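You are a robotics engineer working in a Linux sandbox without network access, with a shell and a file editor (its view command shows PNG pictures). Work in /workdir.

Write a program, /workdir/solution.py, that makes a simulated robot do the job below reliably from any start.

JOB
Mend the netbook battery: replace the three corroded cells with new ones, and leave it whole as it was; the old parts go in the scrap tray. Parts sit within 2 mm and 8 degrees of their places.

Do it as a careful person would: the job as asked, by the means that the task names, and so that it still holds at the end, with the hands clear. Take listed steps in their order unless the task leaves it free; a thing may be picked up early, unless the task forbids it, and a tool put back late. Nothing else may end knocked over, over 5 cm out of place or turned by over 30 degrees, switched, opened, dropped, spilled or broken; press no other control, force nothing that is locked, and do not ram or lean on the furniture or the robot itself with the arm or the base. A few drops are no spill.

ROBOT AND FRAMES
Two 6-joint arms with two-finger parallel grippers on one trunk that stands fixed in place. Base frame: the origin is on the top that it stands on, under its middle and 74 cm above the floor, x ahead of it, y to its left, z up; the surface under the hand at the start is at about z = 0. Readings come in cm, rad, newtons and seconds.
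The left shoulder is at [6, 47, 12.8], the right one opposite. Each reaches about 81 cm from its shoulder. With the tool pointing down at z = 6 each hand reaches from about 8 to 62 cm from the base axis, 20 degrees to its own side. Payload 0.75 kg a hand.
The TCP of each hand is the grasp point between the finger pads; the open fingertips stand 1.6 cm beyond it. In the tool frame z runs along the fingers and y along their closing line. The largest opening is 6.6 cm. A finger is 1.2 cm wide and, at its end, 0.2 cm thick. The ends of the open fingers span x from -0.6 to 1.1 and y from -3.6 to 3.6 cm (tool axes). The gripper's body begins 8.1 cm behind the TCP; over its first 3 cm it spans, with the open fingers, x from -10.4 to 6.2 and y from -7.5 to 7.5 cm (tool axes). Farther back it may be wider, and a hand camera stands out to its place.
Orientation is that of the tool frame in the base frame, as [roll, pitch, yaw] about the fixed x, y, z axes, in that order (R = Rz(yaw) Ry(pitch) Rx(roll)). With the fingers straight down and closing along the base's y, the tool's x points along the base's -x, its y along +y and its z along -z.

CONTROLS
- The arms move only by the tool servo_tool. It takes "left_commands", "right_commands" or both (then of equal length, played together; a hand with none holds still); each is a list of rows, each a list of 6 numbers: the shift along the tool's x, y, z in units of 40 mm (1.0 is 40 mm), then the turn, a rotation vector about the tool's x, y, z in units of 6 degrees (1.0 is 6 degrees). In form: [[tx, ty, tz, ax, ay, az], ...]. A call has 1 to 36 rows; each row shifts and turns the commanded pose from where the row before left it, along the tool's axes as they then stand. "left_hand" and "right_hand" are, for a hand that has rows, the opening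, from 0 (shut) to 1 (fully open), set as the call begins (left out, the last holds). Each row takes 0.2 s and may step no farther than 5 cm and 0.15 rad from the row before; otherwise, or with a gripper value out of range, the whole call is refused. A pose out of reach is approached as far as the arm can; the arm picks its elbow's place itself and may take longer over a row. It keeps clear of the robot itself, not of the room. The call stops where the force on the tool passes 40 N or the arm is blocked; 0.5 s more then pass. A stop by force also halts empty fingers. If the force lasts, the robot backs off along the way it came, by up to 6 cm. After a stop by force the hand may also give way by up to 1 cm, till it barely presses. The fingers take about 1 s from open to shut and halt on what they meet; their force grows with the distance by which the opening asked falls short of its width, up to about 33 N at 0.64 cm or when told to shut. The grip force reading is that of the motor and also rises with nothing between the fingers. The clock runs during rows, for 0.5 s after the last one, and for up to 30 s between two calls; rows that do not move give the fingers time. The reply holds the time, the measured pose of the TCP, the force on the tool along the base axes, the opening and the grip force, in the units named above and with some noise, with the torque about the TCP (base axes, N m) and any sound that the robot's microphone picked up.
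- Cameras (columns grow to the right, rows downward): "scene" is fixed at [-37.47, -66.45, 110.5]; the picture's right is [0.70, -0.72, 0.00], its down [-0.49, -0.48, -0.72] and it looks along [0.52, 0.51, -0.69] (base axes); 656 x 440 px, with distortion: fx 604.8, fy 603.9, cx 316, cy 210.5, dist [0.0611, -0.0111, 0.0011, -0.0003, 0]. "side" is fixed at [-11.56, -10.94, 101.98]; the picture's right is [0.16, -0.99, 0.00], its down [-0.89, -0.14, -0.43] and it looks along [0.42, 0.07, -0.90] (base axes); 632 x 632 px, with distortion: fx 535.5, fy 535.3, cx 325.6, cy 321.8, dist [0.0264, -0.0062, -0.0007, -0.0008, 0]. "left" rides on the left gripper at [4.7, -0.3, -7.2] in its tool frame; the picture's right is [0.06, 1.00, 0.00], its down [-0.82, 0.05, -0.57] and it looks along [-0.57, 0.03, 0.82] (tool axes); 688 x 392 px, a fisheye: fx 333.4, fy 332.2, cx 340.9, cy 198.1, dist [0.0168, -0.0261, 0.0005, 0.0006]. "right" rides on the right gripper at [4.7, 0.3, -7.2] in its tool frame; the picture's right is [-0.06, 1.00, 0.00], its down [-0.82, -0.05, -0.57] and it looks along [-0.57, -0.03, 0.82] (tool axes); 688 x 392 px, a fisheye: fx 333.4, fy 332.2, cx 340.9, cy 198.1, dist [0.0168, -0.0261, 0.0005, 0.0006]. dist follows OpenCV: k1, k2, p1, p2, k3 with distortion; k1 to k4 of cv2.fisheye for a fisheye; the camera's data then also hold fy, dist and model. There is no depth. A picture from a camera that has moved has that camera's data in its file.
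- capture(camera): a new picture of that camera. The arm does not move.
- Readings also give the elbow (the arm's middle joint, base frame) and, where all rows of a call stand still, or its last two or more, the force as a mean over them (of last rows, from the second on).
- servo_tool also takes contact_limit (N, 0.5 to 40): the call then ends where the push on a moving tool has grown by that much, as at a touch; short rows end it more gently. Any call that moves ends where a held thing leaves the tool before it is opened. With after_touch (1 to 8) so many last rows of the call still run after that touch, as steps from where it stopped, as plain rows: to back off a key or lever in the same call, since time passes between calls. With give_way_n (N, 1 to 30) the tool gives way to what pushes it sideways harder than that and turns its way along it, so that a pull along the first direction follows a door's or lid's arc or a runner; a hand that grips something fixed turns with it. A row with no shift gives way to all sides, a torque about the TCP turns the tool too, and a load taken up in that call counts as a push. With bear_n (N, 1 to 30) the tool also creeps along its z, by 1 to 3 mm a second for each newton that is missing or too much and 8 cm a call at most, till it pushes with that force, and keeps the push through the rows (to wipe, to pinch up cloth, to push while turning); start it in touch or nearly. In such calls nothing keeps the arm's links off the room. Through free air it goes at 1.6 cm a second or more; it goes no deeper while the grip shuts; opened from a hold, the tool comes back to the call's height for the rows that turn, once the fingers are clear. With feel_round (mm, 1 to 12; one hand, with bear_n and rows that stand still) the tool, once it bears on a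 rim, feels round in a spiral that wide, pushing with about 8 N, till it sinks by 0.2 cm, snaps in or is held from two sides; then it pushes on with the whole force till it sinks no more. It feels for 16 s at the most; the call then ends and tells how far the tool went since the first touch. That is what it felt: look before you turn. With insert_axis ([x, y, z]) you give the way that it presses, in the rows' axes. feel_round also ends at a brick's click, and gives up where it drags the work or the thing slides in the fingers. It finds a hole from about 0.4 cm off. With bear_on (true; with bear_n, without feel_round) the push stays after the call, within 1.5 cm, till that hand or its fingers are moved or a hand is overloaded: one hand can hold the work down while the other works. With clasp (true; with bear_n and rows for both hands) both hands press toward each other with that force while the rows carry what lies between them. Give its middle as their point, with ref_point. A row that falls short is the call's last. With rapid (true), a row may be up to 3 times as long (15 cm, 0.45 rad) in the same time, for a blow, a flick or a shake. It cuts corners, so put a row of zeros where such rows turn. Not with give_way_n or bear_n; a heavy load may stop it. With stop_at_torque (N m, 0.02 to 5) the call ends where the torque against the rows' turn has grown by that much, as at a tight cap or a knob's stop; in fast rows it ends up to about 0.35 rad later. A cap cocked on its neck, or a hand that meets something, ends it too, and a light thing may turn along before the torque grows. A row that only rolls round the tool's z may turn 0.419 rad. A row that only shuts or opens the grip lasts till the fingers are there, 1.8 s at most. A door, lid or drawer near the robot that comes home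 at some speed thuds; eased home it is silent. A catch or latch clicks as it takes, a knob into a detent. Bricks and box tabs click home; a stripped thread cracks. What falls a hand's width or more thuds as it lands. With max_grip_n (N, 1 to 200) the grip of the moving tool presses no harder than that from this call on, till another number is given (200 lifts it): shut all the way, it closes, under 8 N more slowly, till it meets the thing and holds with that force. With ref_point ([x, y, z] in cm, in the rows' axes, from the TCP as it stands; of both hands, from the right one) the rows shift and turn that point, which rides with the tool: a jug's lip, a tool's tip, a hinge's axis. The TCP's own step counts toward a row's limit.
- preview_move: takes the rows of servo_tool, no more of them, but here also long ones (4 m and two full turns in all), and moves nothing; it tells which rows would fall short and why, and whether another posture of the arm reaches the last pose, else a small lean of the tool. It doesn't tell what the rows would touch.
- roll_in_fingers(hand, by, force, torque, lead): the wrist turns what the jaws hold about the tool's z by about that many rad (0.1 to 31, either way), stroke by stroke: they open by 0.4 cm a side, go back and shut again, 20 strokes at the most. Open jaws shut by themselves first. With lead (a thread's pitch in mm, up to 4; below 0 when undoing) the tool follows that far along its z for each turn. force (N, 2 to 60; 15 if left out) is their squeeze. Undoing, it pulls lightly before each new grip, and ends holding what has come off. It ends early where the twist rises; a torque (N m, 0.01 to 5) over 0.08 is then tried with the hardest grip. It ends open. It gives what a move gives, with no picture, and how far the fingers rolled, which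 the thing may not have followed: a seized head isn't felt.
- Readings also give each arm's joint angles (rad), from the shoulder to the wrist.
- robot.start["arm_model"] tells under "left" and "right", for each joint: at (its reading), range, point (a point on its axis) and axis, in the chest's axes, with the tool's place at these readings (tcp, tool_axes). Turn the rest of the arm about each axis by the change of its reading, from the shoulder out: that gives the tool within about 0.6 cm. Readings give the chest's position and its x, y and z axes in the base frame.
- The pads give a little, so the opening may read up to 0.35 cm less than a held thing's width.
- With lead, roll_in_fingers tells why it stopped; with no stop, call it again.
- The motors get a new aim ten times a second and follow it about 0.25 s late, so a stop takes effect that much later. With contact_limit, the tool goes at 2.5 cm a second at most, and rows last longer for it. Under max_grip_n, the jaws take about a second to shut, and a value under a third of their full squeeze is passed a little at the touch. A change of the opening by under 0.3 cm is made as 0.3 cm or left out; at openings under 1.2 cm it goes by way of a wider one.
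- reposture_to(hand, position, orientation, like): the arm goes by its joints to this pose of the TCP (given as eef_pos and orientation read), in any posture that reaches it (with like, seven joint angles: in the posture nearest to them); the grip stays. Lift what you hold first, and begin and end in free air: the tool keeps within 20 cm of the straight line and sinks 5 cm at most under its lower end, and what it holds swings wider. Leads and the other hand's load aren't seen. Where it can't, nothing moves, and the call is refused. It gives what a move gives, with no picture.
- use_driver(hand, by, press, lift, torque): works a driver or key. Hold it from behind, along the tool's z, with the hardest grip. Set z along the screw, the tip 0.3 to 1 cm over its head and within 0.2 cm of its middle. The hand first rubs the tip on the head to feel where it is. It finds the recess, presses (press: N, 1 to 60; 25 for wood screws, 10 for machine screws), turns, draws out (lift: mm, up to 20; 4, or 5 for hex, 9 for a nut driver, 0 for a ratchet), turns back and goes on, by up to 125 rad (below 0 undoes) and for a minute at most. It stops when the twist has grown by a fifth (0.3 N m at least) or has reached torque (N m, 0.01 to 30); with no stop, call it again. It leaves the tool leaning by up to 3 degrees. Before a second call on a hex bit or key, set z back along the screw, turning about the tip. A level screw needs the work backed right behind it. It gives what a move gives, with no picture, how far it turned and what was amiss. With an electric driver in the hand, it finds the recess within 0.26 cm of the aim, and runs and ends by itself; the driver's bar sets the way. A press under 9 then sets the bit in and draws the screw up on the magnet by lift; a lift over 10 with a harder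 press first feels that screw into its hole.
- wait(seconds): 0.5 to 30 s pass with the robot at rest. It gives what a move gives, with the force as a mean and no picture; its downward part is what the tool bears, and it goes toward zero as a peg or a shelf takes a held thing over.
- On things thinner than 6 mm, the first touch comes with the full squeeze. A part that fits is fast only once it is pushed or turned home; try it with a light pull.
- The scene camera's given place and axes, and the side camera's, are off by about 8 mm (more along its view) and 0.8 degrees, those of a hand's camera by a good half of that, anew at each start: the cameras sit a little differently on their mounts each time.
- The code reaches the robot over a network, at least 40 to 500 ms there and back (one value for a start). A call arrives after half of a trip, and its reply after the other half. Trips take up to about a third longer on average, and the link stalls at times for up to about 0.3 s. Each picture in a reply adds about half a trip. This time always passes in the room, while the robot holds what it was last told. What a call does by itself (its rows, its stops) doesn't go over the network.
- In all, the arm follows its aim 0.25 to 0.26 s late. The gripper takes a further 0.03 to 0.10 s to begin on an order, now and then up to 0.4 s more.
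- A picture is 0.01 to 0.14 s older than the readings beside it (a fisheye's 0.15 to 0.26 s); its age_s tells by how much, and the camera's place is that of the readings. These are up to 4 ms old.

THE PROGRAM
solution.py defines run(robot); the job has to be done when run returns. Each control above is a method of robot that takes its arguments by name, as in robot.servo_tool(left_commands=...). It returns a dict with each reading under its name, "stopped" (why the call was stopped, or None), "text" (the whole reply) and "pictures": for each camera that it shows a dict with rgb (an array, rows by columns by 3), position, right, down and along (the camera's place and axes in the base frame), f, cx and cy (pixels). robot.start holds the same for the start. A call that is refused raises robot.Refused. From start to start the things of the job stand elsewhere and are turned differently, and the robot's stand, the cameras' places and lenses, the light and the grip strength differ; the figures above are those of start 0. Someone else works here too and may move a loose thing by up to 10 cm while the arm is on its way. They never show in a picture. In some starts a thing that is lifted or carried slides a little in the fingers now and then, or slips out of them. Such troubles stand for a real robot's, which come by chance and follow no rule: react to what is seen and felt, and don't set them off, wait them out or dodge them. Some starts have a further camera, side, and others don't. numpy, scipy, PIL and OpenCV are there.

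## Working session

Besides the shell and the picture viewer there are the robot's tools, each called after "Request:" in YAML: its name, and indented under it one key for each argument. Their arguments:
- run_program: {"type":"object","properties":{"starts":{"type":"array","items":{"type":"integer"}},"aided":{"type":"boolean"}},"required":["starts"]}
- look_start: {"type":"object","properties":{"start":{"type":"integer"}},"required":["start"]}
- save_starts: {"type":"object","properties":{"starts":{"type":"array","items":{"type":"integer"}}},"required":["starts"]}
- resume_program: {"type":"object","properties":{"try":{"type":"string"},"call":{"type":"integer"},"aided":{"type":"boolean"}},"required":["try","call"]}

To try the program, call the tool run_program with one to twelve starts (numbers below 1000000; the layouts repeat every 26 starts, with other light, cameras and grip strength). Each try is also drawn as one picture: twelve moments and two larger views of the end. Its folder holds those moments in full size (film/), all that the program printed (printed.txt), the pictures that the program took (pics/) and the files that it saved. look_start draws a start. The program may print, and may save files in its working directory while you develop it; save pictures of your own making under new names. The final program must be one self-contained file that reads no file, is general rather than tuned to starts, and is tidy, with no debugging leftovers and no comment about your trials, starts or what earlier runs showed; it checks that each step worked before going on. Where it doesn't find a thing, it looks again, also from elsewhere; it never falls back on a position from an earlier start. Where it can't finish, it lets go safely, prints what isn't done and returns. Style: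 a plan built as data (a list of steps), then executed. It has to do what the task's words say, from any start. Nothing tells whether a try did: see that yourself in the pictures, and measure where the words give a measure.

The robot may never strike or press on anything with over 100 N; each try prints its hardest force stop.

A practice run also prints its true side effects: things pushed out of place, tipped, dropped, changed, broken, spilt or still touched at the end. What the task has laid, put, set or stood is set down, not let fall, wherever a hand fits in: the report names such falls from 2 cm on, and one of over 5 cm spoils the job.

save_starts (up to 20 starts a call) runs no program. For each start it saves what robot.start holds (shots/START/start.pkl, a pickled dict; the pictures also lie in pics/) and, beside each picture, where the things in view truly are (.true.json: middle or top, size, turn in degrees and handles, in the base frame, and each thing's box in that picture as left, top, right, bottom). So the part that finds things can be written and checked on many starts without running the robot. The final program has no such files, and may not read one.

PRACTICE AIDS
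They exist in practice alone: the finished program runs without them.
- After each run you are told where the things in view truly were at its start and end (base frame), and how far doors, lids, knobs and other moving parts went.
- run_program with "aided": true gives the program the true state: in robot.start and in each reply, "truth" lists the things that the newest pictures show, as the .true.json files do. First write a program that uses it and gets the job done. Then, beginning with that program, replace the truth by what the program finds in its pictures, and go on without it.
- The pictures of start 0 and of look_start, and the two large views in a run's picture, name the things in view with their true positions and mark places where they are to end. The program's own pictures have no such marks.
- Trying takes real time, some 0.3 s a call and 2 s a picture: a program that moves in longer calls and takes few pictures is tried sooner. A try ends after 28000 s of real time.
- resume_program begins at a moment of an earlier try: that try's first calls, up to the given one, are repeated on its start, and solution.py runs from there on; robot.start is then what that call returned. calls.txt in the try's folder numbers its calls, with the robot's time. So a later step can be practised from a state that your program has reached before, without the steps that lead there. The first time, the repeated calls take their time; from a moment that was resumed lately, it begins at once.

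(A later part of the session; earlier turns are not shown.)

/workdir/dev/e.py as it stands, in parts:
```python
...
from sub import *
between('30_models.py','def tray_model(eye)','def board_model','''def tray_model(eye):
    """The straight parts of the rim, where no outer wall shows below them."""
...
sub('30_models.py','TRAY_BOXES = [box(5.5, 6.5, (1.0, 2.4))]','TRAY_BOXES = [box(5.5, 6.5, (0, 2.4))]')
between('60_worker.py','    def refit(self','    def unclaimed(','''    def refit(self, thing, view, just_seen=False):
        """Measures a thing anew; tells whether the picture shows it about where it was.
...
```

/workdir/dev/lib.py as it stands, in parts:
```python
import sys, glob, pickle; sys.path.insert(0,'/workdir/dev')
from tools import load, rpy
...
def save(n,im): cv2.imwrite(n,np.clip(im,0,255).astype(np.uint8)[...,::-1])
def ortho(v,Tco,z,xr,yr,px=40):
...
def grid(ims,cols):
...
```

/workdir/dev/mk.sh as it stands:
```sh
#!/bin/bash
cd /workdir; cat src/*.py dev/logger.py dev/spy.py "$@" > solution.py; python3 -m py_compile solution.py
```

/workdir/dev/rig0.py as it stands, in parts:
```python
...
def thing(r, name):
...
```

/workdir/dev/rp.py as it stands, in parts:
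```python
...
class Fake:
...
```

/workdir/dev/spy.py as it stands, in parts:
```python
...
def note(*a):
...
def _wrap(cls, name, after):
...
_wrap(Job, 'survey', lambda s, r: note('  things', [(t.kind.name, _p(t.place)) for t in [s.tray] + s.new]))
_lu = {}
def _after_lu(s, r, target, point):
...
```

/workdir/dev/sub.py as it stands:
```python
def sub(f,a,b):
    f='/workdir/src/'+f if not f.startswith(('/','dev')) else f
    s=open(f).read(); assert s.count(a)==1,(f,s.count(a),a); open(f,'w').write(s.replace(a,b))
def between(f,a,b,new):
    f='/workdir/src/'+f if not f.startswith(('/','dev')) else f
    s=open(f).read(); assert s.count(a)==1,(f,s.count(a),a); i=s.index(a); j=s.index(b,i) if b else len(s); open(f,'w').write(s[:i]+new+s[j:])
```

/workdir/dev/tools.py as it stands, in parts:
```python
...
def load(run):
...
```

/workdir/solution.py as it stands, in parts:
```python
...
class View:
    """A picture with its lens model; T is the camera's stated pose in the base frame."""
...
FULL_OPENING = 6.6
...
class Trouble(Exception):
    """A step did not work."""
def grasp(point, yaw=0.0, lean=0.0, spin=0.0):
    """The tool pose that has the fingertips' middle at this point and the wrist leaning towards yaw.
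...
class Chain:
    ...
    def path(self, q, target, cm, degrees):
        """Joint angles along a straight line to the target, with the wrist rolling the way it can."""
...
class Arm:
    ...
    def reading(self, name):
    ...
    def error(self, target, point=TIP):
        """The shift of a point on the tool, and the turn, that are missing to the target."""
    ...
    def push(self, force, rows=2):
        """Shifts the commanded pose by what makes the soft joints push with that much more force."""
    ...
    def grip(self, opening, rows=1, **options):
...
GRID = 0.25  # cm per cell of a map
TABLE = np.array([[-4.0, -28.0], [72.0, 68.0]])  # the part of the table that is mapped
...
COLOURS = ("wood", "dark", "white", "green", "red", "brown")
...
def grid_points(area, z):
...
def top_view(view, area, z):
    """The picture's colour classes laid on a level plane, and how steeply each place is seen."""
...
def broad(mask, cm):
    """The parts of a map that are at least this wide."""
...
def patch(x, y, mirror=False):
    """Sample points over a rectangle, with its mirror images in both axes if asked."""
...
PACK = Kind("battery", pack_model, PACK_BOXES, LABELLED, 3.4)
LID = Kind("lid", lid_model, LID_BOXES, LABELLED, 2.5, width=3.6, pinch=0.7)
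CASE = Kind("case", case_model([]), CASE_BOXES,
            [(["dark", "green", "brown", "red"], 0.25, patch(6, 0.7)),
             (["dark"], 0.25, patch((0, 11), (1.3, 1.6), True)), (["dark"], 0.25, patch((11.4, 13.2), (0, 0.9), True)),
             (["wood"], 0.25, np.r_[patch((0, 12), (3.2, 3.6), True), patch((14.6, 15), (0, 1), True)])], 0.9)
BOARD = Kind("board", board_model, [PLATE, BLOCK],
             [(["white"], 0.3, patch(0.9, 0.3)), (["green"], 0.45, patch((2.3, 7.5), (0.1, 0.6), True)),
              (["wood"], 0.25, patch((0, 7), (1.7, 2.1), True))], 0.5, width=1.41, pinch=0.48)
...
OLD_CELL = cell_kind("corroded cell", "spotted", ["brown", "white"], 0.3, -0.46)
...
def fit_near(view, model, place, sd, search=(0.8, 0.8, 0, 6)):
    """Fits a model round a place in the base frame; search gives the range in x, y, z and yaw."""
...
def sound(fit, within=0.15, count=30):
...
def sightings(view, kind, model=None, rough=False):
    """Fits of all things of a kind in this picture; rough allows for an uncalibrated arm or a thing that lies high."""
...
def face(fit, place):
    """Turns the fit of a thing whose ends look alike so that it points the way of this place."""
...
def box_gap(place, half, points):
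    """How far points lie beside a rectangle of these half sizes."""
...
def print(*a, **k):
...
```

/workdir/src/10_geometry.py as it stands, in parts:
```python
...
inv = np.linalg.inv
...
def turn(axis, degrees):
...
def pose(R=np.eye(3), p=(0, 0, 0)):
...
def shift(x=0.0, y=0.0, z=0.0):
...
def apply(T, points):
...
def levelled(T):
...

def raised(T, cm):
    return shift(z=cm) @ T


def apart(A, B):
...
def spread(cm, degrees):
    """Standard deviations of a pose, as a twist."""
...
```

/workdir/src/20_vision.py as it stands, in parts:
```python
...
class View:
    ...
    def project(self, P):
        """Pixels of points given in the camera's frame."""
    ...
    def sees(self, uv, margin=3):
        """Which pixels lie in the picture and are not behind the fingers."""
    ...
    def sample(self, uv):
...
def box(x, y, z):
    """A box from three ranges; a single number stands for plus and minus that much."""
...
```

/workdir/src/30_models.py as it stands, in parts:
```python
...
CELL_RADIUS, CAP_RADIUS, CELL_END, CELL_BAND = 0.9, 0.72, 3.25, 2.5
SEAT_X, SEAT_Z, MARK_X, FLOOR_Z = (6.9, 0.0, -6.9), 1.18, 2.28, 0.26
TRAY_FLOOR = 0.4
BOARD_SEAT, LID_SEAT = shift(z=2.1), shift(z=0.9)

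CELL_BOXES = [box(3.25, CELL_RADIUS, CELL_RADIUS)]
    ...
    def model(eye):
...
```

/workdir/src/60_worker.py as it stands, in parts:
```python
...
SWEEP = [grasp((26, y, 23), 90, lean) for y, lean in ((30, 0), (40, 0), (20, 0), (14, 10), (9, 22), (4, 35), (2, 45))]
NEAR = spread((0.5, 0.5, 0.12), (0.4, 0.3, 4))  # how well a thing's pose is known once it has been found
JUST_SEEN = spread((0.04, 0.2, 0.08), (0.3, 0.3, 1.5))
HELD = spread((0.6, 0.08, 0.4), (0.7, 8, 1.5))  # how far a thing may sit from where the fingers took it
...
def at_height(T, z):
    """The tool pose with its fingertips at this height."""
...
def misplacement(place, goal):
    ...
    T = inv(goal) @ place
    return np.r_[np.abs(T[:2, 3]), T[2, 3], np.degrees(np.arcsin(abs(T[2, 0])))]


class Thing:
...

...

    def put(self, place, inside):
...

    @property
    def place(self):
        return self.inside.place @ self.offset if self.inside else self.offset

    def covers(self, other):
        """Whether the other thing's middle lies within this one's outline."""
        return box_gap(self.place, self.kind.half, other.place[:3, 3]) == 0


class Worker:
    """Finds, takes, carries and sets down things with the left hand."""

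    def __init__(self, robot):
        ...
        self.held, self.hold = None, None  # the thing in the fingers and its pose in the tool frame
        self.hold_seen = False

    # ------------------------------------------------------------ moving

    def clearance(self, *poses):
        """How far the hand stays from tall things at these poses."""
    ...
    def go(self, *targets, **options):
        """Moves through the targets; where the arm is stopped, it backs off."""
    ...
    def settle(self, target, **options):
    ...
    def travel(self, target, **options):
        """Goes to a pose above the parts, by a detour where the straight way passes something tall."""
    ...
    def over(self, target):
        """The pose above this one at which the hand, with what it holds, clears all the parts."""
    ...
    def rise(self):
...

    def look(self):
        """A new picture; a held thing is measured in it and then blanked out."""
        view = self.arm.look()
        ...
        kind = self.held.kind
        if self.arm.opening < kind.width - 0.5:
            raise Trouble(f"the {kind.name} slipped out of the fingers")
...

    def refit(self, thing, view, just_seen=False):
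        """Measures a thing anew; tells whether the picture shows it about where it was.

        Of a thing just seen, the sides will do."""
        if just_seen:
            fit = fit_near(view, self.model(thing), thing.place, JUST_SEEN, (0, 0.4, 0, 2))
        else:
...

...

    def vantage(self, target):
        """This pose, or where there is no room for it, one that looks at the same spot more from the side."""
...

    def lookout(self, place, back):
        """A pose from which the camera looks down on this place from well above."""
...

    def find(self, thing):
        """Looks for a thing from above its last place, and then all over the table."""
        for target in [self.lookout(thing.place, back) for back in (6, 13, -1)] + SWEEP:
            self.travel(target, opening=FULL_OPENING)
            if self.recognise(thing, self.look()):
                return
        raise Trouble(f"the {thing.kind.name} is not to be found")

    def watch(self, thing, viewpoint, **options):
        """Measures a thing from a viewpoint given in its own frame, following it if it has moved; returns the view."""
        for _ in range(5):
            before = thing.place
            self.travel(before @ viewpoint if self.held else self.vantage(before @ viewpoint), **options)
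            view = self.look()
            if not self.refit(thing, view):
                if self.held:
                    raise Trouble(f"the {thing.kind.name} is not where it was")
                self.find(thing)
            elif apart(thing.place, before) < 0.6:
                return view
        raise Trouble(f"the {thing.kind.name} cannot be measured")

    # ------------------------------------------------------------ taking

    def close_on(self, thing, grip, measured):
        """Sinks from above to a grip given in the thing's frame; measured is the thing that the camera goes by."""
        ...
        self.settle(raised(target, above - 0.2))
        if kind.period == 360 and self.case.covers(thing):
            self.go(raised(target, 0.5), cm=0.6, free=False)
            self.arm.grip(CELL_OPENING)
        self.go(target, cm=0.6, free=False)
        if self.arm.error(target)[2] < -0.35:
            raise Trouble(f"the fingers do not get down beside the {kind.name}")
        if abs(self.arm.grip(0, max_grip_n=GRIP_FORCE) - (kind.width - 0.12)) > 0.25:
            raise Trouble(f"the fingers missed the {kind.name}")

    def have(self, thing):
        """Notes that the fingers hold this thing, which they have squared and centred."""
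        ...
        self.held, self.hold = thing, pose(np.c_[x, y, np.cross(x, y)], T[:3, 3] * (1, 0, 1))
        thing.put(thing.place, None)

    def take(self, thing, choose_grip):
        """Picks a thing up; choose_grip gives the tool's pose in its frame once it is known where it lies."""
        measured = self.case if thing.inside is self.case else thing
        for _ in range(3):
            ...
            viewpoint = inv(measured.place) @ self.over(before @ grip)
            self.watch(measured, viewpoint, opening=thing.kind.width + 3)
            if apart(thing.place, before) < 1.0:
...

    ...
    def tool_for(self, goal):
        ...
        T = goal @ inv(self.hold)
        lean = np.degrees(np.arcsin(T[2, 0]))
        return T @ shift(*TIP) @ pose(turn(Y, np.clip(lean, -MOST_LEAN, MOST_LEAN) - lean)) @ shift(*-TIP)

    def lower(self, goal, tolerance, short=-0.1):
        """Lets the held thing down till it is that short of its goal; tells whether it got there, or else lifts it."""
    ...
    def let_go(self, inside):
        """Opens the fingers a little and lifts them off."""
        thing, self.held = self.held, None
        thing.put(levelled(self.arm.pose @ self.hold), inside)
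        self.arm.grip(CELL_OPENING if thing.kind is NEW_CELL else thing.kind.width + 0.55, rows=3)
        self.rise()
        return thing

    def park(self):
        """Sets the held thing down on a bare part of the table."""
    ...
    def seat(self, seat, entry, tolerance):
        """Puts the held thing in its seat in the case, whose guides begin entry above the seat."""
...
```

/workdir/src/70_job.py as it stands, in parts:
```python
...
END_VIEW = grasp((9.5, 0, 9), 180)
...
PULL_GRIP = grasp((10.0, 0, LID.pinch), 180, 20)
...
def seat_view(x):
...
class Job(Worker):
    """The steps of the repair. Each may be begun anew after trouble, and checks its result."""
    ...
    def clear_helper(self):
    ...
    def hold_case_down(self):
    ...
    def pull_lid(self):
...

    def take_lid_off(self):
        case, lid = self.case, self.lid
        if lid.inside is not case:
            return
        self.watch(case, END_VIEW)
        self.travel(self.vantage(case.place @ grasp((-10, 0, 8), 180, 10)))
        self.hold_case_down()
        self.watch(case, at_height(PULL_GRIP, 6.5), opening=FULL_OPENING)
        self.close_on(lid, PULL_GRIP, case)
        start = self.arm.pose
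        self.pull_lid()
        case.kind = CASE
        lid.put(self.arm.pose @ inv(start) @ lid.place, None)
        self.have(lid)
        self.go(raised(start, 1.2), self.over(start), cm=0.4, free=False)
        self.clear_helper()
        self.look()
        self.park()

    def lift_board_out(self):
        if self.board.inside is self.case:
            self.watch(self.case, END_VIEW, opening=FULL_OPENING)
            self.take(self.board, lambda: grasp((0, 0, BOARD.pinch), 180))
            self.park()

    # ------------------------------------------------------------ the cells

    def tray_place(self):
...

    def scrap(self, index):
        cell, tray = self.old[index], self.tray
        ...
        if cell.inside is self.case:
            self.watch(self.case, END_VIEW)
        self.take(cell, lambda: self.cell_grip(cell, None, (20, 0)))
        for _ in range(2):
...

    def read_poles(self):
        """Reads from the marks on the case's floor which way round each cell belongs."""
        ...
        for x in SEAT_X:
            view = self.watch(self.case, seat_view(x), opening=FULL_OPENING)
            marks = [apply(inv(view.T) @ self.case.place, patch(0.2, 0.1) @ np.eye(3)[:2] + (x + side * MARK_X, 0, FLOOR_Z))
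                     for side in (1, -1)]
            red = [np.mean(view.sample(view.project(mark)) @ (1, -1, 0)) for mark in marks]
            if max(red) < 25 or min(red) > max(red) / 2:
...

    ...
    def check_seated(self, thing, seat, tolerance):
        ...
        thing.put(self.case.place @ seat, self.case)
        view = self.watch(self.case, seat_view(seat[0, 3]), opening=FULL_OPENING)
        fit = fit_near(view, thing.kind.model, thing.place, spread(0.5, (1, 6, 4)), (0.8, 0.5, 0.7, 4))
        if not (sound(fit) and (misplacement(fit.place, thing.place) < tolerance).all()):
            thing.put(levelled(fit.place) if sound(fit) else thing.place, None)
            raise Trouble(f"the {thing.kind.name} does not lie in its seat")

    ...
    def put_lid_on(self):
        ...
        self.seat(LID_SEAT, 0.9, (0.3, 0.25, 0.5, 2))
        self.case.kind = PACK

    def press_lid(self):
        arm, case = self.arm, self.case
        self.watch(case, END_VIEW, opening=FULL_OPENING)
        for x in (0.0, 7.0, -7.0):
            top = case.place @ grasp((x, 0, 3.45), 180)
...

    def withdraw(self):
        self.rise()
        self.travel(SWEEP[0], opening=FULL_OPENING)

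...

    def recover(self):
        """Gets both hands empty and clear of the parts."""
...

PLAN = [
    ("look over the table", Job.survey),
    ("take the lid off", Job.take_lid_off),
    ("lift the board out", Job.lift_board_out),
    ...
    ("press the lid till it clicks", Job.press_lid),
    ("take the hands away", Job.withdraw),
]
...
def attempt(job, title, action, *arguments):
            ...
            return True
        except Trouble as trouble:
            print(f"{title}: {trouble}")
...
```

View /workdir/view/a.png

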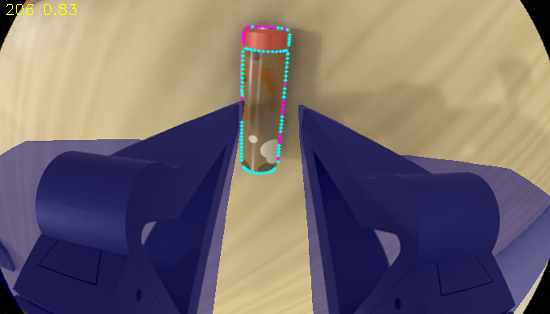

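```bash
cd /workdir; cat > dev/e14.py <<'E'
import sys; sys.path.insert(0,'/workdir/dev')
from sub import *
sub('10_geometry.py','''def raised(T, cm):''','''def slope_of(T):
    return np.degrees(np.arcsin(np.clip(T[2, 0], -1, 1)))


def unrolled(T):
    return levelled(T) @ pose(turn(Y, -slope_of(T)))


def raised(T, cm):''')
W='60_worker.py'
sub(W,'''np.degrees(np.arcsin(abs(T[2, 0])))]''','''abs(slope_of(T))]''')
sub(W,'''        lean = np.degrees(np.arcsin(T[2, 0]))
''','''        lean = slope_of(T)
''')
sub(W,'''JUST_SEEN = spread(''','''ASKEW = spread((0.5, 0.5, 0.4), (4, 6, 4))  # the same for a thing that lies on another
JUST_SEEN = spread(''')
between(W,'''    def covers(self, other):''','''

class Worker:''','''    @property
    def height(self):
        return self.place[2, 3] - self.kind.rest_z

    def touches(self, other):
        """Whether this thing lies in, on or against the other."""
        length, width = self.kind.half
        spine = apply(self.place, np.linspace(-1, 1, 15)[:, None] * (length - width) * X)
        return box_gap(other.place, other.kind.half, spine).min() < width + 0.3
''')
sub(W,'''        self.hold_seen = False

''','''        self.hold_seen, self.lost = False, None

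''')
between(W,'''        if just_seen:
            fit = fit_near''','''    def vantage(''','''        askew = thing.kind.width and thing.height > 0.25
        if just_seen:
            fit = fit_near(view, self.model(thing), thing.place, JUST_SEEN, (0, 0.4, 0, 2))
        elif askew:
            fit = fit_near(view, self.model(thing), thing.place, ASKEW)
        else:
            fit = fit_near(view, self.model(thing), raised(thing.place, -thing.height), NEAR)
        found = sound(fit, 0.3, 10) if just_seen else sound(fit)
        if found:
            thing.put(unrolled(fit.place) if askew else levelled(fit.place), thing.inside)
        return found

    def unclaimed(self, fit, thing):
        return all(apart(fit.place, other.place) > 1.2 for other in self.things
                   if other is not thing and other.kind.boxes is thing.kind.boxes)

    def recognise(self, thing, view):
        """Looks for a thing all over this picture; tells whether it is there."""
        for rough in (False, True) if thing.kind.width else (False,):
            fits = [fit for fit in sightings(view, thing.kind, self.model(thing), rough) if self.unclaimed(fit, thing)]
            if fits:
                fit = min(fits, key=lambda fit: apart(fit.place, thing.place))
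                place = (fit if thing.kind.period == 360 else face(fit, thing.place)).place
                thing.put(unrolled(place) if rough else levelled(place), None)
                return True
        return False

''')
between(W,'''    def find(self, thing):''','''    # ------------------------------------------------------------ taking''','''    def find(self, thing):
        """Looks for a thing from above its last place, and then all over the table."""
        for target in [self.lookout(thing.place, back) for back in (6, 13, -1)] + SWEEP:
            if self.held is None or self.clearance(target) > 1.5:
                self.travel(target, opening=None if self.held else FULL_OPENING)
                if self.recognise(thing, self.look()):
                    return
        raise Trouble(f"the {thing.kind.name} is not to be found")

    def watch(self, thing, viewpoint, opening=FULL_OPENING):
        """Measures a thing from a viewpoint given in its own frame, following it if it has moved; returns the view."""
        for _ in range(5):
            before = thing.place
            if self.held:
                self.travel(before @ viewpoint)
            else:
                self.travel(self.vantage(before @ viewpoint), opening=opening)
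            view = self.look()
            if not self.refit(thing, view):
                self.find(thing)
            elif apart(thing.place, before) < 0.6:
                return view
        raise Trouble(f"the {thing.kind.name} cannot be measured")

''')
sub(W,'''        if kind.period == 360 and self.case.covers(thing):''','''        if kind.boxes is CELL_BOXES and thing.touches(self.case):''')
sub(W,'''        self.go(target, cm=0.6, free=False)
        if self.arm.error(target)[2] < -0.35:''','''        self.go(target, cm=0.6, free=False)
        if self.arm.error(target)[2] < -0.25:
            self.arm.push(-2.5 * Z, 3)
        if self.arm.error(target)[2] < -0.35:''')
sub(W,'''        thing.put(thing.place, None)

    def take''','''        thing.put(thing.place, None)
        if thing.kind is LID:
            self.case.kind = CASE

    def take''')
sub(W,'''        thing.put(levelled(self.arm.pose @ self.hold), inside)
''','''        thing.put(levelled(self.arm.pose @ self.hold), inside)
        if thing.kind is LID and inside:
            self.case.kind = PACK
''')
sub(W,'''viewpoint, opening=thing.kind.width + 3)''','''viewpoint, thing.kind.width + 3)''')

J='70_job.py'
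between(J,'''    def take_lid_off(self):''','''    # ------------------------------------------------------------ the cells''','''    def take_lid_off(self):
        case, lid = self.case, self.lid
        if lid.inside is case:
            self.watch(case, END_VIEW)
            self.travel(self.vantage(case.place @ grasp((-10, 0, 8), 180, 10)))
            self.hold_case_down()
            self.watch(case, at_height(PULL_GRIP, 6.5))
            self.close_on(lid, PULL_GRIP, case)
            start = self.arm.pose
            self.pull_lid()
            lid.put(self.arm.pose @ inv(start) @ lid.place, None)
            self.have(lid)
            self.go(raised(start, 1.2), self.over(start), cm=0.4, free=False)
            self.clear_helper()
            self.look()
            self.park()
        elif lid.touches(case):
            self.take(lid, lambda: self.long_grip(lid, LID_SEAT, 3.0))
            self.park()

    def lift_board_out(self):
        if self.board.touches(self.case):
            self.watch(self.case, END_VIEW)
            self.take(self.board, lambda: grasp((0, 0, BOARD.pinch), 180))
            self.park()

''')
between(J,'''    def scrap(self, index):''','''    def read_poles(self):''','''    def unseen_in_tray(self):
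        """Looks into the tray; tells how many more cells should lie in it than cover its red floor."""
        tray = self.tray
        view = self.watch(tray, inv(tray.place) @ self.lookout(tray.place, 6))
        layers, steep = top_view(view, TABLE, TRAY_FLOOR + CELL_RADIUS)
        within = (steep > 0) & (box_gap(tray.place, (4.8, 5.8), self.table.points) == 0)
        covered = broad(within & (layers[..., COLOURS.index("red")] < 0.5), 0.8).sum() * GRID ** 2
        return sum(cell.inside is tray for cell in self.old) - round(covered / CELL_AREA)

    def scrap(self, index):
        cell, tray = self.old[index], self.tray
        if cell.inside is tray:
            return
        if cell.inside is self.case:
            self.watch(self.case, END_VIEW)
        self.take(cell, lambda: self.cell_grip(cell, None, (20, 0)))
        for most_above in (0.6, 0.6, 1.9):
            self.travel(raised(self.over(self.tray_place() @ inv(self.hold)), 0.5))
            view = self.look()
            if not (self.refit(tray, view) or self.refit(tray, view, just_seen=True)):
                self.find(tray)
            goal = self.tray_place()
            self.travel(self.over(goal @ inv(self.hold)))
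            self.settle(raised(goal @ inv(self.hold), 2.2), within=0.25)
            if self.lower(goal, (1.0, 1.0, most_above, 12)):
                break
        else:
            raise Trouble("the corroded cell does not get down into the tray")
        self.let_go(tray)
        if self.unseen_in_tray() > 0:
            self.lose(cell)
            raise Trouble("the corroded cell does not lie in the tray")

''')
sub(J,'''            view = self.watch(self.case, seat_view(x), opening=FULL_OPENING)
            marks = [apply(inv(view.T) @ self.case.place, patch(0.2, 0.1) @ np.eye(3)[:2] + (x + side * MARK_X, 0, FLOOR_Z))
                     for side in (1, -1)]
''','''            view = self.watch(self.case, seat_view(x))
            marks = [apply(inv(view.T) @ self.case.place @ shift(x + side * MARK_X, 0, FLOOR_Z),
                           patch(0.2, 0.1) @ (X, Y)) for side in (1, -1)]
''')
sub(J,'''seat_view(seat[0, 3]), opening=FULL_OPENING)''','''seat_view(seat[0, 3]))''')
sub(J,'''            thing.put(levelled(fit.place) if sound(fit) else thing.place, None)
''','''            self.lose(thing)
''')
sub(J,'''        self.watch(self.case, END_VIEW, opening=FULL_OPENING)
        self.take(cell,''','''        self.watch(self.case, END_VIEW)
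        self.take(cell,''')
sub(J,'''        self.watch(self.case, END_VIEW, opening=FULL_OPENING)
        self.take(self.board, lambda: self.long''','''        self.watch(self.case, END_VIEW)
        self.take(self.board, lambda: self.long''')
sub(J,'''        self.watch(self.case, END_VIEW, opening=FULL_OPENING)
        self.take(self.lid,''','''        if not self.lid.touches(self.case):
            self.watch(self.case, END_VIEW)
        self.take(self.lid,''')
sub(J,'''        self.case.kind = PACK

''','''
''')
sub(J,'''        self.watch(case, END_VIEW, opening=FULL_OPENING)
        for x in''','''        self.watch(case, END_VIEW)
        for x in''')
between(J,'''    def recover(self):''','''

PLAN = [''','''    def free_hands(self):
        """Gets both hands empty and clear of the parts."""
        arm = self.arm
        if self.held and self.has_slipped():
            self.held.put(arm.pose @ self.hold, None)
            self.lose(self.held)
            self.held = None
        if self.held is None and arm.reading("grip_force") > 5:
            arm.grip(arm.opening + 0.37, rows=3)
        self.rise()
        self.clear_helper()
        if self.held:
            self.park()

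    def recover(self):
        """Frees the hands and finds what has got lost."""
        self.free_hands()
        if self.lost:
            if self.lost.kind is OLD_CELL and self.unseen_in_tray() < 0:
                self.lost.put(self.lost.place, self.tray)
            else:
                self.find(self.lost)
            self.lost = None

    def give_up(self):
        self.free_hands()
        self.withdraw()
''')
sub(W,'''    def look(self):
        """A new picture; a held''','''    def has_slipped(self):
        return self.arm.opening < self.held.kind.width - 0.5

    def lose(self, thing):
        """Notes that a thing is not where it should be and has to be looked for."""
        thing.put(levelled(raised(thing.place, -thing.height)), None)
        self.lost = thing

    def look(self):
        """A new picture; a held''')
sub(W,'''        if self.arm.opening < kind.width - 0.5:''','''        if self.has_slipped():''')
sub('30_models.py','''TRAY_FLOOR = 0.4
''','''TRAY_FLOOR, CELL_AREA = 0.4, 10.0  # the area is that of a cell's wrapper, seen from above
''')
E
python3 dev/e14.py; grep -n "covers\|opening=FULL" src/*.py | cut -c1-150; dev/mk.sh; python3 -c "import ast;ast.parse(open('/workdir/solution.py').read())"; cat dev/lib.py
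```

```text
src/50_table.py:58:    pattern lists (colours, weight, points) as seen from above on the level pattern_z; its first entry covers the
src/60_worker.py:223:    def watch(self, thing, viewpoint, opening=FULL_OPENING):
src/70_job.py:56:            self.go(target, opening=FULL_OPENING)
src/70_job.py:108:                if not helper.move(case.place @ viewpoint, opening=FULL_OPENING):
src/70_job.py:317:        self.travel(SWEEP[0], opening=FULL_OPENING)
import sys, glob, pickle; sys.path.insert(0,'/workdir/dev')
from tools import load, rpy
from scipy.optimize import least_squares
for _f in sorted(glob.glob('/workdir/src/*.py')): exec(compile(open(_f).read(), _f, 'exec'))
np.set_printoptions(precision=3, suppress=True, linewidth=170)
def views(run,cam='left'):
    out=[]; gain=None
    for i,(n,kw,r) in enumerate(load(run)):
        if 'left_eef_pos' in r: last=r
        if cam in r.get('pictures',{}):
            v=View(r['pictures'][cam]); v.r=last; v.truth=r.get('truth'); v.i=i; v.balance(); out.append(v)
    return out
def tool(r,side='left'): return pose(rpy(r[side+'_orientation']),r[side+'_eef_pos'])
def tt(v,name):
    for t in v.truth or []:
        if t['name']==name: return flat(t['centre'][0],t['centre'][1],t['yaw'])
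def save(n,im): cv2.imwrite(n,np.clip(im,0,255).astype(np.uint8)[...,::-1])
def ortho(v,Tco,z,xr,yr,px=40):
    A,B=np.meshgrid(np.arange(xr[0],xr[1],1/px),np.arange(yr[1],yr[0],-1/px))
    uv=v.project(apply(Tco,np.stack([A,B,A*0+z],-1))).astype(np.float32)
    return cv2.remap(v.rgb,uv[...,0],uv[...,1],cv2.INTER_CUBIC)
def draw(v,items,s=2,gamma=0.7,crop=None):
    im=(255*np.clip(v.rgb/255,0,1)**gamma).astype(np.uint8)
    im[v.hidden]=im[v.hidden]//2+np.array([0,0,60],np.uint8)
    im=cv2.resize(im,None,fx=s,fy=s,interpolation=cv2.INTER_CUBIC)
    for T,model in items:
        e=visible_edges(v,T,model)
        if not len(e): continue
        uv,n,off,ok=find_edges(v,T,e,3)
        for p,o,k in zip(uv,off,ok):
            cv2.circle(im,tuple(np.rint(((p+0.5)*s-0.5)*8).astype(int)),9,(0,255,255) if k and abs(o)<1.2 else (255,0,255),-1,cv2.LINE_AA,3)
    if crop: im=im[int(crop[1]*s):int(crop[3]*s),int(crop[0]*s):int(crop[2]*s)]
    return im
def grid(ims,cols):
    h=max(i.shape[0] for i in ims); w=max(i.shape[1] for i in ims)
    W=np.zeros((h*((len(ims)+cols-1)//cols),w*cols,3),np.uint8)
    for k,i in enumerate(ims): W[h*(k//cols):h*(k//cols)+i.shape[0],w*(k%cols):w*(k%cols)+i.shape[1]]=np.clip(i,0,255)
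    return W
def deg(v): return np.r_[v[:3],np.degrees(v[3:])]
def calib(obs, make, x0, sds, iters=3, reach=3):
    """obs: list of [view, T, prior, sd]; make(x)->model. Joint refinement of shape parameters (Schur)."""
    x=np.array(x0,float)
    for it in range(iters):
        H=np.diag(np.array(sds)**-2.0); g=-(x-np.array(x0))/np.array(sds)**2; rs=[]
        for o in obs:
            v,T,prior,sd=o[:4]
            mk=(lambda x:make(x,o[4])) if len(o)>4 else make
            f=fit_pose(v,prior,mk(x),sd,T,(reach+1,reach,reach)); o[1]=T=f.T
            e=visible_edges(v,T,mk(x))
            if len(e)<8: continue
            uv,n,off,ok=find_edges(v,T,e,reach); J=pixel_jacobian(v,T,e,uv,n); K=[]
            for i in range(len(x)):
                x2=x.copy(); x2[i]+=1e-3; e2=mk(x2)(inv(T)[:3,3])
                d=norm(e.P[:,None]-e2.P[None],axis=2)+(e.kind[:,None]!=e2.kind[None]); j=d.argmin(1)
                K.append(np.where(d.min(1)<0.005,((v.project(apply(T,e2.P[j]))-uv)*n).sum(1)/1e-3,0))
            K=np.array(K).T; w=ok/(1+(off/(reach/3))**2)**2
            A=J.T@(J*w[:,None])+np.diag(sd**-2.0); B=J.T@(K*w[:,None]); a=J.T@(w*off)-to_twist(inv(prior)@T)/sd**2
            H+=K.T@(K*w[:,None])-B.T@np.linalg.solve(A,B); g+=K.T@(w*off)-B.T@np.linalg.solve(A,a); rs.append(off[ok])
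        x+=np.linalg.solve(H,g); print('x',x,'mad %.3f'%np.median(np.abs(np.concatenate(rs))))
    print('sd',np.sqrt(np.diag(inv(H))))
    return x
def hand_views(run,start=None,side='left'):
    """views with calibrated mount; v.tool = reading pose, v.mount"""
    L=load(run); st=L[0][2] if start is None else pickle.load(open(f'shots/{start}/start.pkl','rb'))
    v0=View(st['pictures'][side]); v0.balance(); stated=inv(tool(st,side))@v0.T
    m,share=fit_mount(v0,stated)
    V=views(run,side)
    for v in V:
        v.mount=m; v.tool=v.T@inv(stated); v.T=v.tool@m; v.hidden=finger_mask(v,m,v.r[side+'_opening']); v.q=np.array(v.r[side+'_joint angles'])[[0,1,3,4,5,6]]; v.start=st
    return V
def bal(v): v.balance(); return v
def harvested(kind, runs=None):
    out=[]
    for f in sorted(glob.glob('/workdir/data/*.pkl')):
        run=f.split('/')[-1][:-4]
        if runs and run not in runs: continue
        seen=set()
        for c,d,k,T,prior,share in pickle.load(open(f,'rb')):
            if k!=kind or c in seen: continue
            seen.add(c); v=View.__new__(View); v.__dict__.update(d); v.rgb=v.raw=d['rgb'].astype(np.float32)
            v.hidden=np.unpackbits(d['hidden'])[:v.size.prod()].reshape(v.size[::-1])>0; v.name=f'{run}:{c}'
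            out.append((v,T,prior,share))
    return out
```

```bash
cd /workdir; cat > dev/t25.py <<'E'
from rp import *
import numpy as np, pickle, lib
out=[]
for run in sys.argv[2:]:
    G={}; L=load('/workdir/runs/'+run)
    exec(compile(open(f'/workdir/runs/{run}/solution.py').read(),'sol','exec'),G)
    old=G['Worker'].refit
    def refit(s,thing,view,*a,**k):
        r=old(s,thing,view,*a,**k)
        if r and thing.kind is G['TRAY'] and s.held is None:
            d=dict(view.__dict__); d['rgb']=np.clip(d['rgb'],0,255).astype(np.uint8); d.pop('raw')
            out.append((run,sum(c.inside is thing for c in s.old),d,thing.place))
        return r
    G['Worker'].refit=refit
    try: G['run'](Fake(L,185,()),False)
    except End: pass
pickle.dump(out,open(sys.argv[1],'wb'))
E
(python3 dev/t25.py /tmp/tray1.pkl 028_start114 028_start118 028_start119 028_start120 027_start106 >/dev/null 2>&1 &  python3 dev/t25.py /tmp/tray2.pkl 028_start121 028_start122 028_start123 027_start115 027_start116 027_start117 > /dev/null 2>&1; wait)
cat > dev/t26.py <<'E'
from lib import *
ims=[]
for f in ('/tmp/tray1.pkl','/tmp/tray2.pkl'):
  for run,n,d,place in pickle.load(open(f,'rb')):
    v=View.__new__(View); v.__dict__.update(d); v.rgb=v.raw=d['rgb'].astype(np.float32)
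    layers,steep=top_view(v,TABLE,1.3); P=grid_points(TABLE,0)
    inside=box_gap(place,(4.8,5.8),P)==0; within=(steep>0)&inside
    m=broad(within&(layers[...,4]<0.5),0.8)
    print(run,n,'%.1f seen %.2f'%(m.sum()*GRID**2,within.sum()/inside.sum()),end=' | ')
    if n==2 and len(ims)<12:
        im=ortho(v,inv(v.T)@place,1.3,(-7,7),(-8,8),12); ims.append(im)
save('view/a.png',grid(ims,6))
E
python3 dev/t26.py
```

```text
028_start114 0 0.8 seen 1.00 | 028_start114 1 24.1 seen 1.00 | 028_start114 2 45.9 seen 1.00 | 028_start118 0 0.9 seen 1.00 | 028_start118 1 20.1 seen 1.00 | 028_start118 2 41.7 seen 1.00 | 028_start119 0 0.0 seen 1.00 | 028_start119 1 19.2 seen 1.00 | 028_start119 2 29.5 seen 1.00 | 028_start120 0 5.2 seen 1.00 | 028_start120 1 29.6 seen 1.00 | 028_start120 2 52.6 seen 1.00 | 027_start106 0 0.0 seen 1.00 | 027_start106 1 11.1 seen 1.00 | 027_start106 2 22.4 seen 1.00 | 028_start121 0 0.0 seen 1.00 | 028_start121 1 11.1 seen 1.00 | 028_start121 2 24.7 seen 1.00 | 028_start122 0 0.0 seen 1.00 | 028_start122 1 13.6 seen 1.00 | 028_start122 2 33.4 seen 1.00 | 028_start123 0 0.0 seen 1.00 | 028_start123 1 10.8 seen 1.00 | 028_start123 1 10.9 seen 1.00 | 028_start123 1 11.0 seen 1.00 | 027_start115 0 0.0 seen 1.00 | 027_start115 1 18.1 seen 1.00 | 027_start115 2 32.4 seen 1.00 | 027_start116 0 0.0 seen 0.95 | 027_start116 1 11.1 seen 0.96 | 027_start116 2 23.4 seen 0.96 | 027_start117 0 0.7 seen 1.00 | 027_start117 1 13.9 seen 1.00 | 027_start117 2 27.9 seen 1.00 | 
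```

View /workdir/view/a.png

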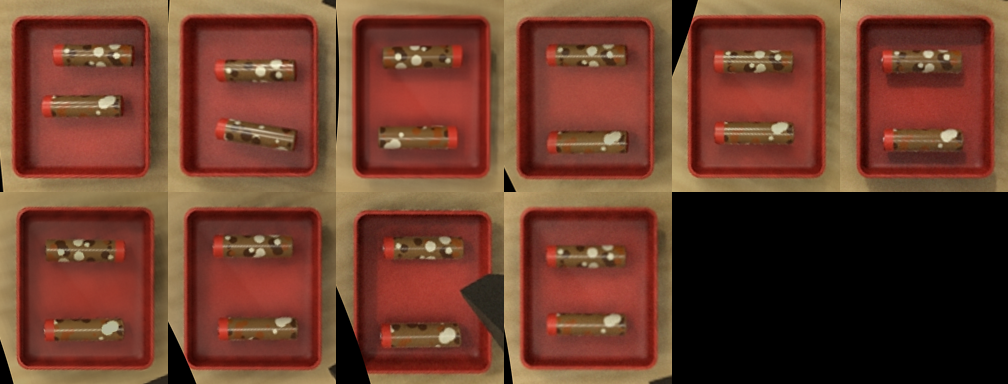

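```bash
cd /workdir; cat > dev/t26.py <<'E'
from lib import *
res={0:[],1:[],2:[]}
for f in ('/tmp/tray1.pkl','/tmp/tray2.pkl'):
  for run,n,d,place in pickle.load(open(f,'rb')):
    v=View.__new__(View); v.__dict__.update(d); v.rgb=v.raw=d['rgb'].astype(np.float32)
    uv=v.project(apply(inv(v.T)@place,grid_points(box(4.8,5.8,0)[:,:2],1.3)))
    r,g,b=np.moveaxis(v.sample(uv),-1,0)
    row=[]
    for k in (0.08,0.12,0.16):
        m=((g-b>k*r)|(g>0.8*r))&v.sees(uv)
        row.append(broad(m,0.8).sum()*GRID**2)
    res[n].append(row)
for n in res: print(n); print(np.round(np.array(res[n]).T,1))
E
python3 dev/t26.py
```

```text
0
[[0.  0.2 0.  6.9 8.2 0.  1.8 0.7 0.2 0.5 1.5]
 [0.  0.  0.  0.  0.  0.  0.  0.  0.  0.  0. ]
 [0.  0.  0.  0.  0.  0.  0.  0.  0.  0.  0. ]]
1
[[13.9 14.1 14.1 31.1 19.6 15.6 17.8 14.7 15.6 14.8 16.2 13.2 16.3]
 [10.8 11.5 11.7 11.6 11.7 11.8 11.8 11.9 11.9 11.5 11.6 11.6 11.6]
 [10.2  9.9 10.9  9.9  9.9  9.9 10.1 10.2 10.2 10.2 10.5 10.2  9.9]]
2
[[28.3 26.6 26.9 52.  57.1 27.5 41.5 28.9 30.8 29.6]
 [21.5 22.4 23.2 24.4 23.6 23.  23.7 23.4 23.6 22.6]
 [19.9 20.3 22.2 20.6 20.6 20.2 21.3 20.7 21.6 19.7]]
```

```bash
cd /workdir; cat > dev/e15.py <<'E'
import sys; sys.path.insert(0,'/workdir/dev')
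from sub import *
J='70_job.py'
between(J,'''        layers, steep = top_view(view, TABLE, TRAY_FLOOR''','''    def scrap(self''','''        floor = grid_points(box(4.8, 5.8, 0)[:, :2], TRAY_FLOOR + CELL_RADIUS)
        uv = view.project(apply(inv(view.T) @ tray.place, floor))
        r, g, b = np.moveaxis(view.sample(uv), -1, 0)
        covered = broad(((g - b > 0.15 * r) | (g > 0.8 * r)) & view.sees(uv), 0.8).sum() * GRID ** 2
        return sum(cell.inside is tray for cell in self.old) - covered / CELL_AREA

''')
sub(J,'unseen_in_tray() > 0:','unseen_in_tray() > 0.75:')
sub(J,'unseen_in_tray() < 0:','unseen_in_tray() < -0.5:')
sub('30_models.py','0.4, 10.0 ','0.4, 10.5 ')
sub(J,'''        except Trouble as trouble:''','''        except (Trouble, np.linalg.LinAlgError) as trouble:''')
sub(J,'''    def withdraw(self):
''','''    def inspect(self):
        """Looks whether the battery is whole and the corroded cells still lie in the tray."""
        self.watch(self.case, END_VIEW)
        if self.unseen_in_tray() > 0.75:
            raise Trouble("the tray does not show three cells")

    def withdraw(self):
''')
sub(J,'''    ("take the hands away",''','''    ("look the work over", Job.inspect),
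    ("take the hands away",''')
sub('dev/spy.py','''_lu = {}''','''_wrap(Job, 'unseen_in_tray', lambda s, r: note('  unseen %.2f' % r))
_lu = {}''')
E
python3 dev/e15.py; dev/mk.sh
```

```text
(no output)
```

Request:
run_program:
  starts: [124,125,126,127,128,129,133]

```text
start 124: the program ran to its end; ended at 556 s after 368 calls; force stops 0; side effects: none; picture: runs/029_start124/film.png
truly, at the start (base frame, cm): green cell middle [43.4, 28.4, 0.9], turned 112.0 degrees; green cell middle [23.8, 32.4, 0.9], turned 176.0 degrees; green cell middle [22.6, 17.0, 0.9], turned 109.0 degrees; battery lid middle [35.6, 18.0, 2.2], turned -90.0 degrees; scrap tray top [40.3, -10.3, 0.4], turned -129.0 degrees; cell rest middle [37.6, 41.5, 0.7], turned -90.0 degrees; battery case middle [35.6, 18.0, 1.4], turned -90.0 degrees; scrap tray middle [40.3, -10.3, 1.2], turned -129.0 degrees; battery leaflet middle [65.7, 20.6, 13.3], turned -90.0 degrees
truly, at the end (base frame, cm): green cell middle [35.6, 17.9, 1.2], turned -90.0 degrees; green cell middle [35.6, 24.8, 1.2], turned -90.0 degrees; green cell middle [35.6, 11.0, 1.2], turned -90.0 degrees; battery lid middle [35.6, 17.9, 2.2], turned -90.0 degrees; corroded cell middle [41.2, -11.4, 1.3], turned -136.0 degrees; corroded cell middle [43.1, -12.8, 1.3], turned -128.0 degrees; corroded cell middle [38.2, -8.7, 1.3], turned -129.0 degrees; scrap tray top [40.2, -10.3, 0.4], turned -129.0 degrees; battery case middle [35.6, 17.9, 1.4], turned -90.0 degrees; cell rest middle [37.6, 41.5, 0.7], turned -90.0 degrees; scrap tray middle [40.2, -10.3, 1.2], turned -129.0 degrees; battery leaflet middle [65.7, 20.6, 13.3], turned -90.0 degrees
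The battery is mended.

start 125: the program ran to its end; ended at 455 s after 336 calls; force stops 0; side effects: none; picture: runs/029_start125/film.png
truly, at the start (base frame, cm): green cell middle [10.7, 31.2, 0.9], turned 0.0 degrees; green cell middle [12.9, 20.6, 0.9], turned -161.0 degrees; green cell middle [37.7, 26.2, 0.9], turned 78.0 degrees; battery lid middle [30.6, 18.0, 2.2], turned -90.0 degrees; scrap tray top [33.9, -11.3, 0.4], turned -96.0 degrees; cell rest middle [32.6, 41.5, 0.7], turned -90.0 degrees; battery case middle [30.6, 18.0, 1.4], turned -90.0 degrees; scrap tray middle [33.9, -11.3, 1.2], turned -96.0 degrees; battery leaflet middle [57.0, 14.4, 13.3], turned -92.0 degrees
truly, at the end (base frame, cm): green cell middle [30.6, 24.0, 1.2], turned -89.0 degrees; green cell middle [30.7, 17.1, 1.2], turned -89.0 degrees; green cell middle [30.9, 10.2, 1.2], turned -88.0 degrees; battery lid middle [30.8, 17.1, 2.2], turned -89.0 degrees; corroded cell middle [34.7, -10.6, 1.3], turned -86.0 degrees; corroded cell middle [37.5, -12.1, 1.3], turned -96.0 degrees; corroded cell middle [31.1, -11.1, 1.3], turned -96.0 degrees; scrap tray top [33.9, -11.4, 0.4], turned -96.0 degrees; cell rest middle [32.6, 41.5, 0.7], turned -90.0 degrees; battery case middle [30.8, 17.1, 1.4], turned -89.0 degrees; scrap tray middle [33.9, -11.4, 1.2], turned -96.0 degrees; battery leaflet middle [57.0, 14.4, 13.3], turned -92.0 degrees
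The battery is mended.

start 126: the program ran to its end; ended at 564 s after 339 calls; force stops 0; side effects: none; picture: runs/029_start126/film.png
truly, at the start (base frame, cm): green cell middle [45.6, 36.5, 0.9], turned -81.0 degrees; green cell middle [20.6, 41.4, 0.9], turned -119.0 degrees; green cell middle [39.6, 12.2, 0.9], turned -90.0 degrees; battery lid middle [30.6, 18.0, 2.2], turned -90.0 degrees; scrap tray top [24.6, -7.5, 0.4], turned -114.0 degrees; scrap tray middle [24.6, -7.5, 1.2], turned -114.0 degrees; battery case middle [30.6, 18.0, 1.4], turned -90.0 degrees; battery leaflet middle [58.0, 9.4, 13.3], turned -81.0 degrees; cell rest middle [32.6, 41.5, 0.7], turned -90.0 degrees
truly, at the end (base frame, cm): green cell middle [31.0, 18.0, 1.2], turned -90.0 degrees; green cell middle [30.9, 24.9, 1.2], turned -90.0 degrees; green cell middle [30.9, 11.1, 1.1], turned -90.0 degrees; battery lid middle [30.9, 18.0, 2.2], turned -90.0 degrees; corroded cell middle [25.1, -7.8, 1.3], turned -114.0 degrees; corroded cell middle [27.8, -9.3, 1.3], turned -114.0 degrees; corroded cell middle [22.3, -6.6, 1.3], turned -113.0 degrees; scrap tray top [24.9, -7.7, 0.4], turned -114.0 degrees; cell rest middle [32.6, 41.5, 0.7], turned -90.0 degrees; battery case middle [30.9, 18.0, 1.4], turned -90.0 degrees; scrap tray middle [24.9, -7.7, 1.2], turned -114.0 degrees; battery leaflet middle [58.0, 9.4, 13.3], turned -81.0 degrees
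The battery is mended.

start 127: the program ran to its end; ended at 512 s after 338 calls; force stops 0; side effects: none; picture: runs/029_start127/film.png
truly, at the start (base frame, cm): green cell middle [48.9, 52.4, 0.9], turned -119.0 degrees; green cell middle [43.7, 19.2, 0.9], turned 159.0 degrees; green cell middle [27.6, 11.2, 0.9], turned 9.0 degrees; battery lid middle [35.6, 18.0, 2.2], turned -90.0 degrees; scrap tray top [39.2, -8.7, 0.4], turned -129.0 degrees; scrap tray middle [39.2, -8.7, 1.2], turned -129.0 degrees; battery case middle [35.6, 18.0, 1.4], turned -90.0 degrees; cell rest middle [37.6, 41.5, 0.7], turned -90.0 degrees; battery leaflet middle [61.8, 23.7, 13.3], turned -83.0 degrees
truly, at the end (base frame, cm): green cell middle [35.4, 25.0, 1.2], turned -91.0 degrees; green cell middle [35.4, 18.2, 1.2], turned -91.0 degrees; green cell middle [35.2, 11.2, 1.2], turned -91.0 degrees; battery lid middle [35.3, 18.2, 2.2], turned -91.0 degrees; corroded cell middle [43.2, -12.0, 1.3], turned -129.0 degrees; corroded cell middle [39.4, -8.4, 1.3], turned -128.0 degrees; corroded cell middle [37.0, -7.0, 1.3], turned -128.0 degrees; scrap tray top [39.2, -8.7, 0.4], turned -129.0 degrees; battery case middle [35.3, 18.2, 1.4], turned -91.0 degrees; cell rest middle [37.6, 41.5, 0.7], turned -90.0 degrees; scrap tray middle [39.2, -8.7, 1.2], turned -129.0 degrees; battery leaflet middle [61.8, 23.7, 13.3], turned -83.0 degrees
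The battery is mended.

start 128: the program ran to its end; ended at 646 s after 344 calls; force stops 0; side effects: none; picture: runs/029_start128/film.png
truly, at the start (base frame, cm): green cell middle [38.3, 26.4, 0.9], turned -163.0 degrees; green cell middle [15.1, 23.7, 0.9], turned -20.0 degrees; green cell middle [39.9, 15.3, 0.9], turned 143.0 degrees; battery lid middle [30.6, 18.0, 2.2], turned -90.0 degrees; scrap tray top [34.4, -10.7, 0.4], turned -67.0 degrees; scrap tray middle [34.4, -10.7, 1.2], turned -67.0 degrees; cell rest middle [32.6, 41.5, 0.7], turned -90.0 degrees; battery case middle [30.6, 18.0, 1.4], turned -90.0 degrees; battery leaflet middle [58.1, 30.8, 13.3], turned -81.0 degrees
truly, at the end (base frame, cm): green cell middle [30.2, 18.3, 1.2], turned -90.0 degrees; green cell middle [30.2, 25.2, 1.1], turned -90.0 degrees; green cell middle [30.2, 11.4, 1.2], turned -90.0 degrees; battery lid middle [30.2, 18.3, 2.2], turned -90.0 degrees; corroded cell middle [33.9, -11.2, 1.3], turned -68.0 degrees; corroded cell middle [30.7, -11.9, 1.3], turned -78.0 degrees; corroded cell middle [37.6, -9.7, 1.3], turned -67.0 degrees; scrap tray top [34.4, -10.8, 0.4], turned -67.0 degrees; battery case middle [30.2, 18.3, 1.4], turned -90.0 degrees; cell rest middle [32.6, 41.5, 0.7], turned -90.0 degrees; scrap tray middle [34.4, -10.8, 1.2], turned -67.0 degrees; battery leaflet middle [58.1, 30.8, 13.3], turned -81.0 degrees
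The battery is mended.

start 129: the program ran to its end; ended at 505 s after 343 calls; force stops 0; side effects: none; picture: runs/029_start129/film.png
truly, at the start (base frame, cm): green cell middle [14.2, 33.2, 0.9], turned 59.0 degrees; green cell middle [39.2, 19.0, 0.9], turned -114.0 degrees; green cell middle [39.4, 31.7, 0.9], turned 1.0 degrees; battery lid middle [30.6, 18.0, 2.2], turned -90.0 degrees; scrap tray top [35.4, -11.0, 0.4], turned -130.0 degrees; cell rest middle [32.6, 41.5, 0.7], turned -90.0 degrees; battery case middle [30.6, 18.0, 1.4], turned -90.0 degrees; battery leaflet middle [56.4, 21.1, 13.3], turned -87.0 degrees; scrap tray middle [35.4, -11.0, 1.2], turned -130.0 degrees
truly, at the end (base frame, cm): green cell middle [31.0, 24.6, 1.2], turned -89.0 degrees; green cell middle [31.0, 10.8, 1.2], turned -90.0 degrees; green cell middle [30.9, 17.7, 1.2], turned -90.0 degrees; battery lid middle [31.0, 17.7, 2.2], turned -90.0 degrees; corroded cell middle [38.2, -14.9, 1.3], turned -144.0 degrees; corroded cell middle [36.7, -11.4, 1.3], turned -129.0 degrees; corroded cell middle [33.4, -9.4, 1.3], turned -129.0 degrees; scrap tray top [35.4, -11.0, 0.4], turned -130.0 degrees; cell rest middle [32.6, 41.5, 0.7], turned -90.0 degrees; battery case middle [31.0, 17.7, 1.4], turned -90.0 degrees; scrap tray middle [35.4, -11.0, 1.2], turned -130.0 degrees; battery leaflet middle [56.4, 21.1, 13.3], turned -87.0 degrees
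The battery is mended.

start 133: the program ran to its end; ended at 515 s after 360 calls; force stops 0; side effects: none; picture: runs/029_start133/film.png
truly, at the start (base frame, cm): green cell middle [46.9, 29.2, 0.9], turned -38.0 degrees; green cell middle [41.7, 18.3, 0.9], turned 72.0 degrees; green cell middle [45.9, 39.7, 0.9], turned -109.0 degrees; battery lid middle [35.6, 23.0, 2.2], turned -90.0 degrees; scrap tray top [28.4, -4.4, 0.4], turned -110.0 degrees; battery case middle [35.6, 23.0, 1.4], turned -90.0 degrees; cell rest middle [37.6, 46.5, 0.7], turned -90.0 degrees; battery leaflet middle [63.6, 22.0, 13.3], turned -83.0 degrees
truly, at the end (base frame, cm): green cell middle [36.5, 22.2, 1.2], turned -90.0 degrees; green cell middle [36.4, 15.3, 1.2], turned -90.0 degrees; green cell middle [36.4, 29.1, 1.2], turned -90.0 degrees; battery lid middle [36.4, 22.2, 2.2], turned -90.0 degrees; corroded cell middle [28.5, -4.7, 1.3], turned -110.0 degrees; corroded cell middle [31.7, -5.8, 1.3], turned -110.0 degrees; corroded cell middle [25.1, -3.4, 1.3], turned -110.0 degrees; scrap tray top [28.4, -4.5, 0.4], turned -110.0 degrees; battery case middle [36.4, 22.2, 1.4], turned -90.0 degrees; cell rest middle [37.6, 46.5, 0.7], turned -90.0 degrees; scrap tray middle [28.4, -4.5, 1.2], turned -110.0 degrees; battery leaflet middle [63.6, 22.0, 13.3], turned -83.0 degrees
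put corroded cell 1 in the scrap tray: the arm was stopped on its way
The battery is mended.
```

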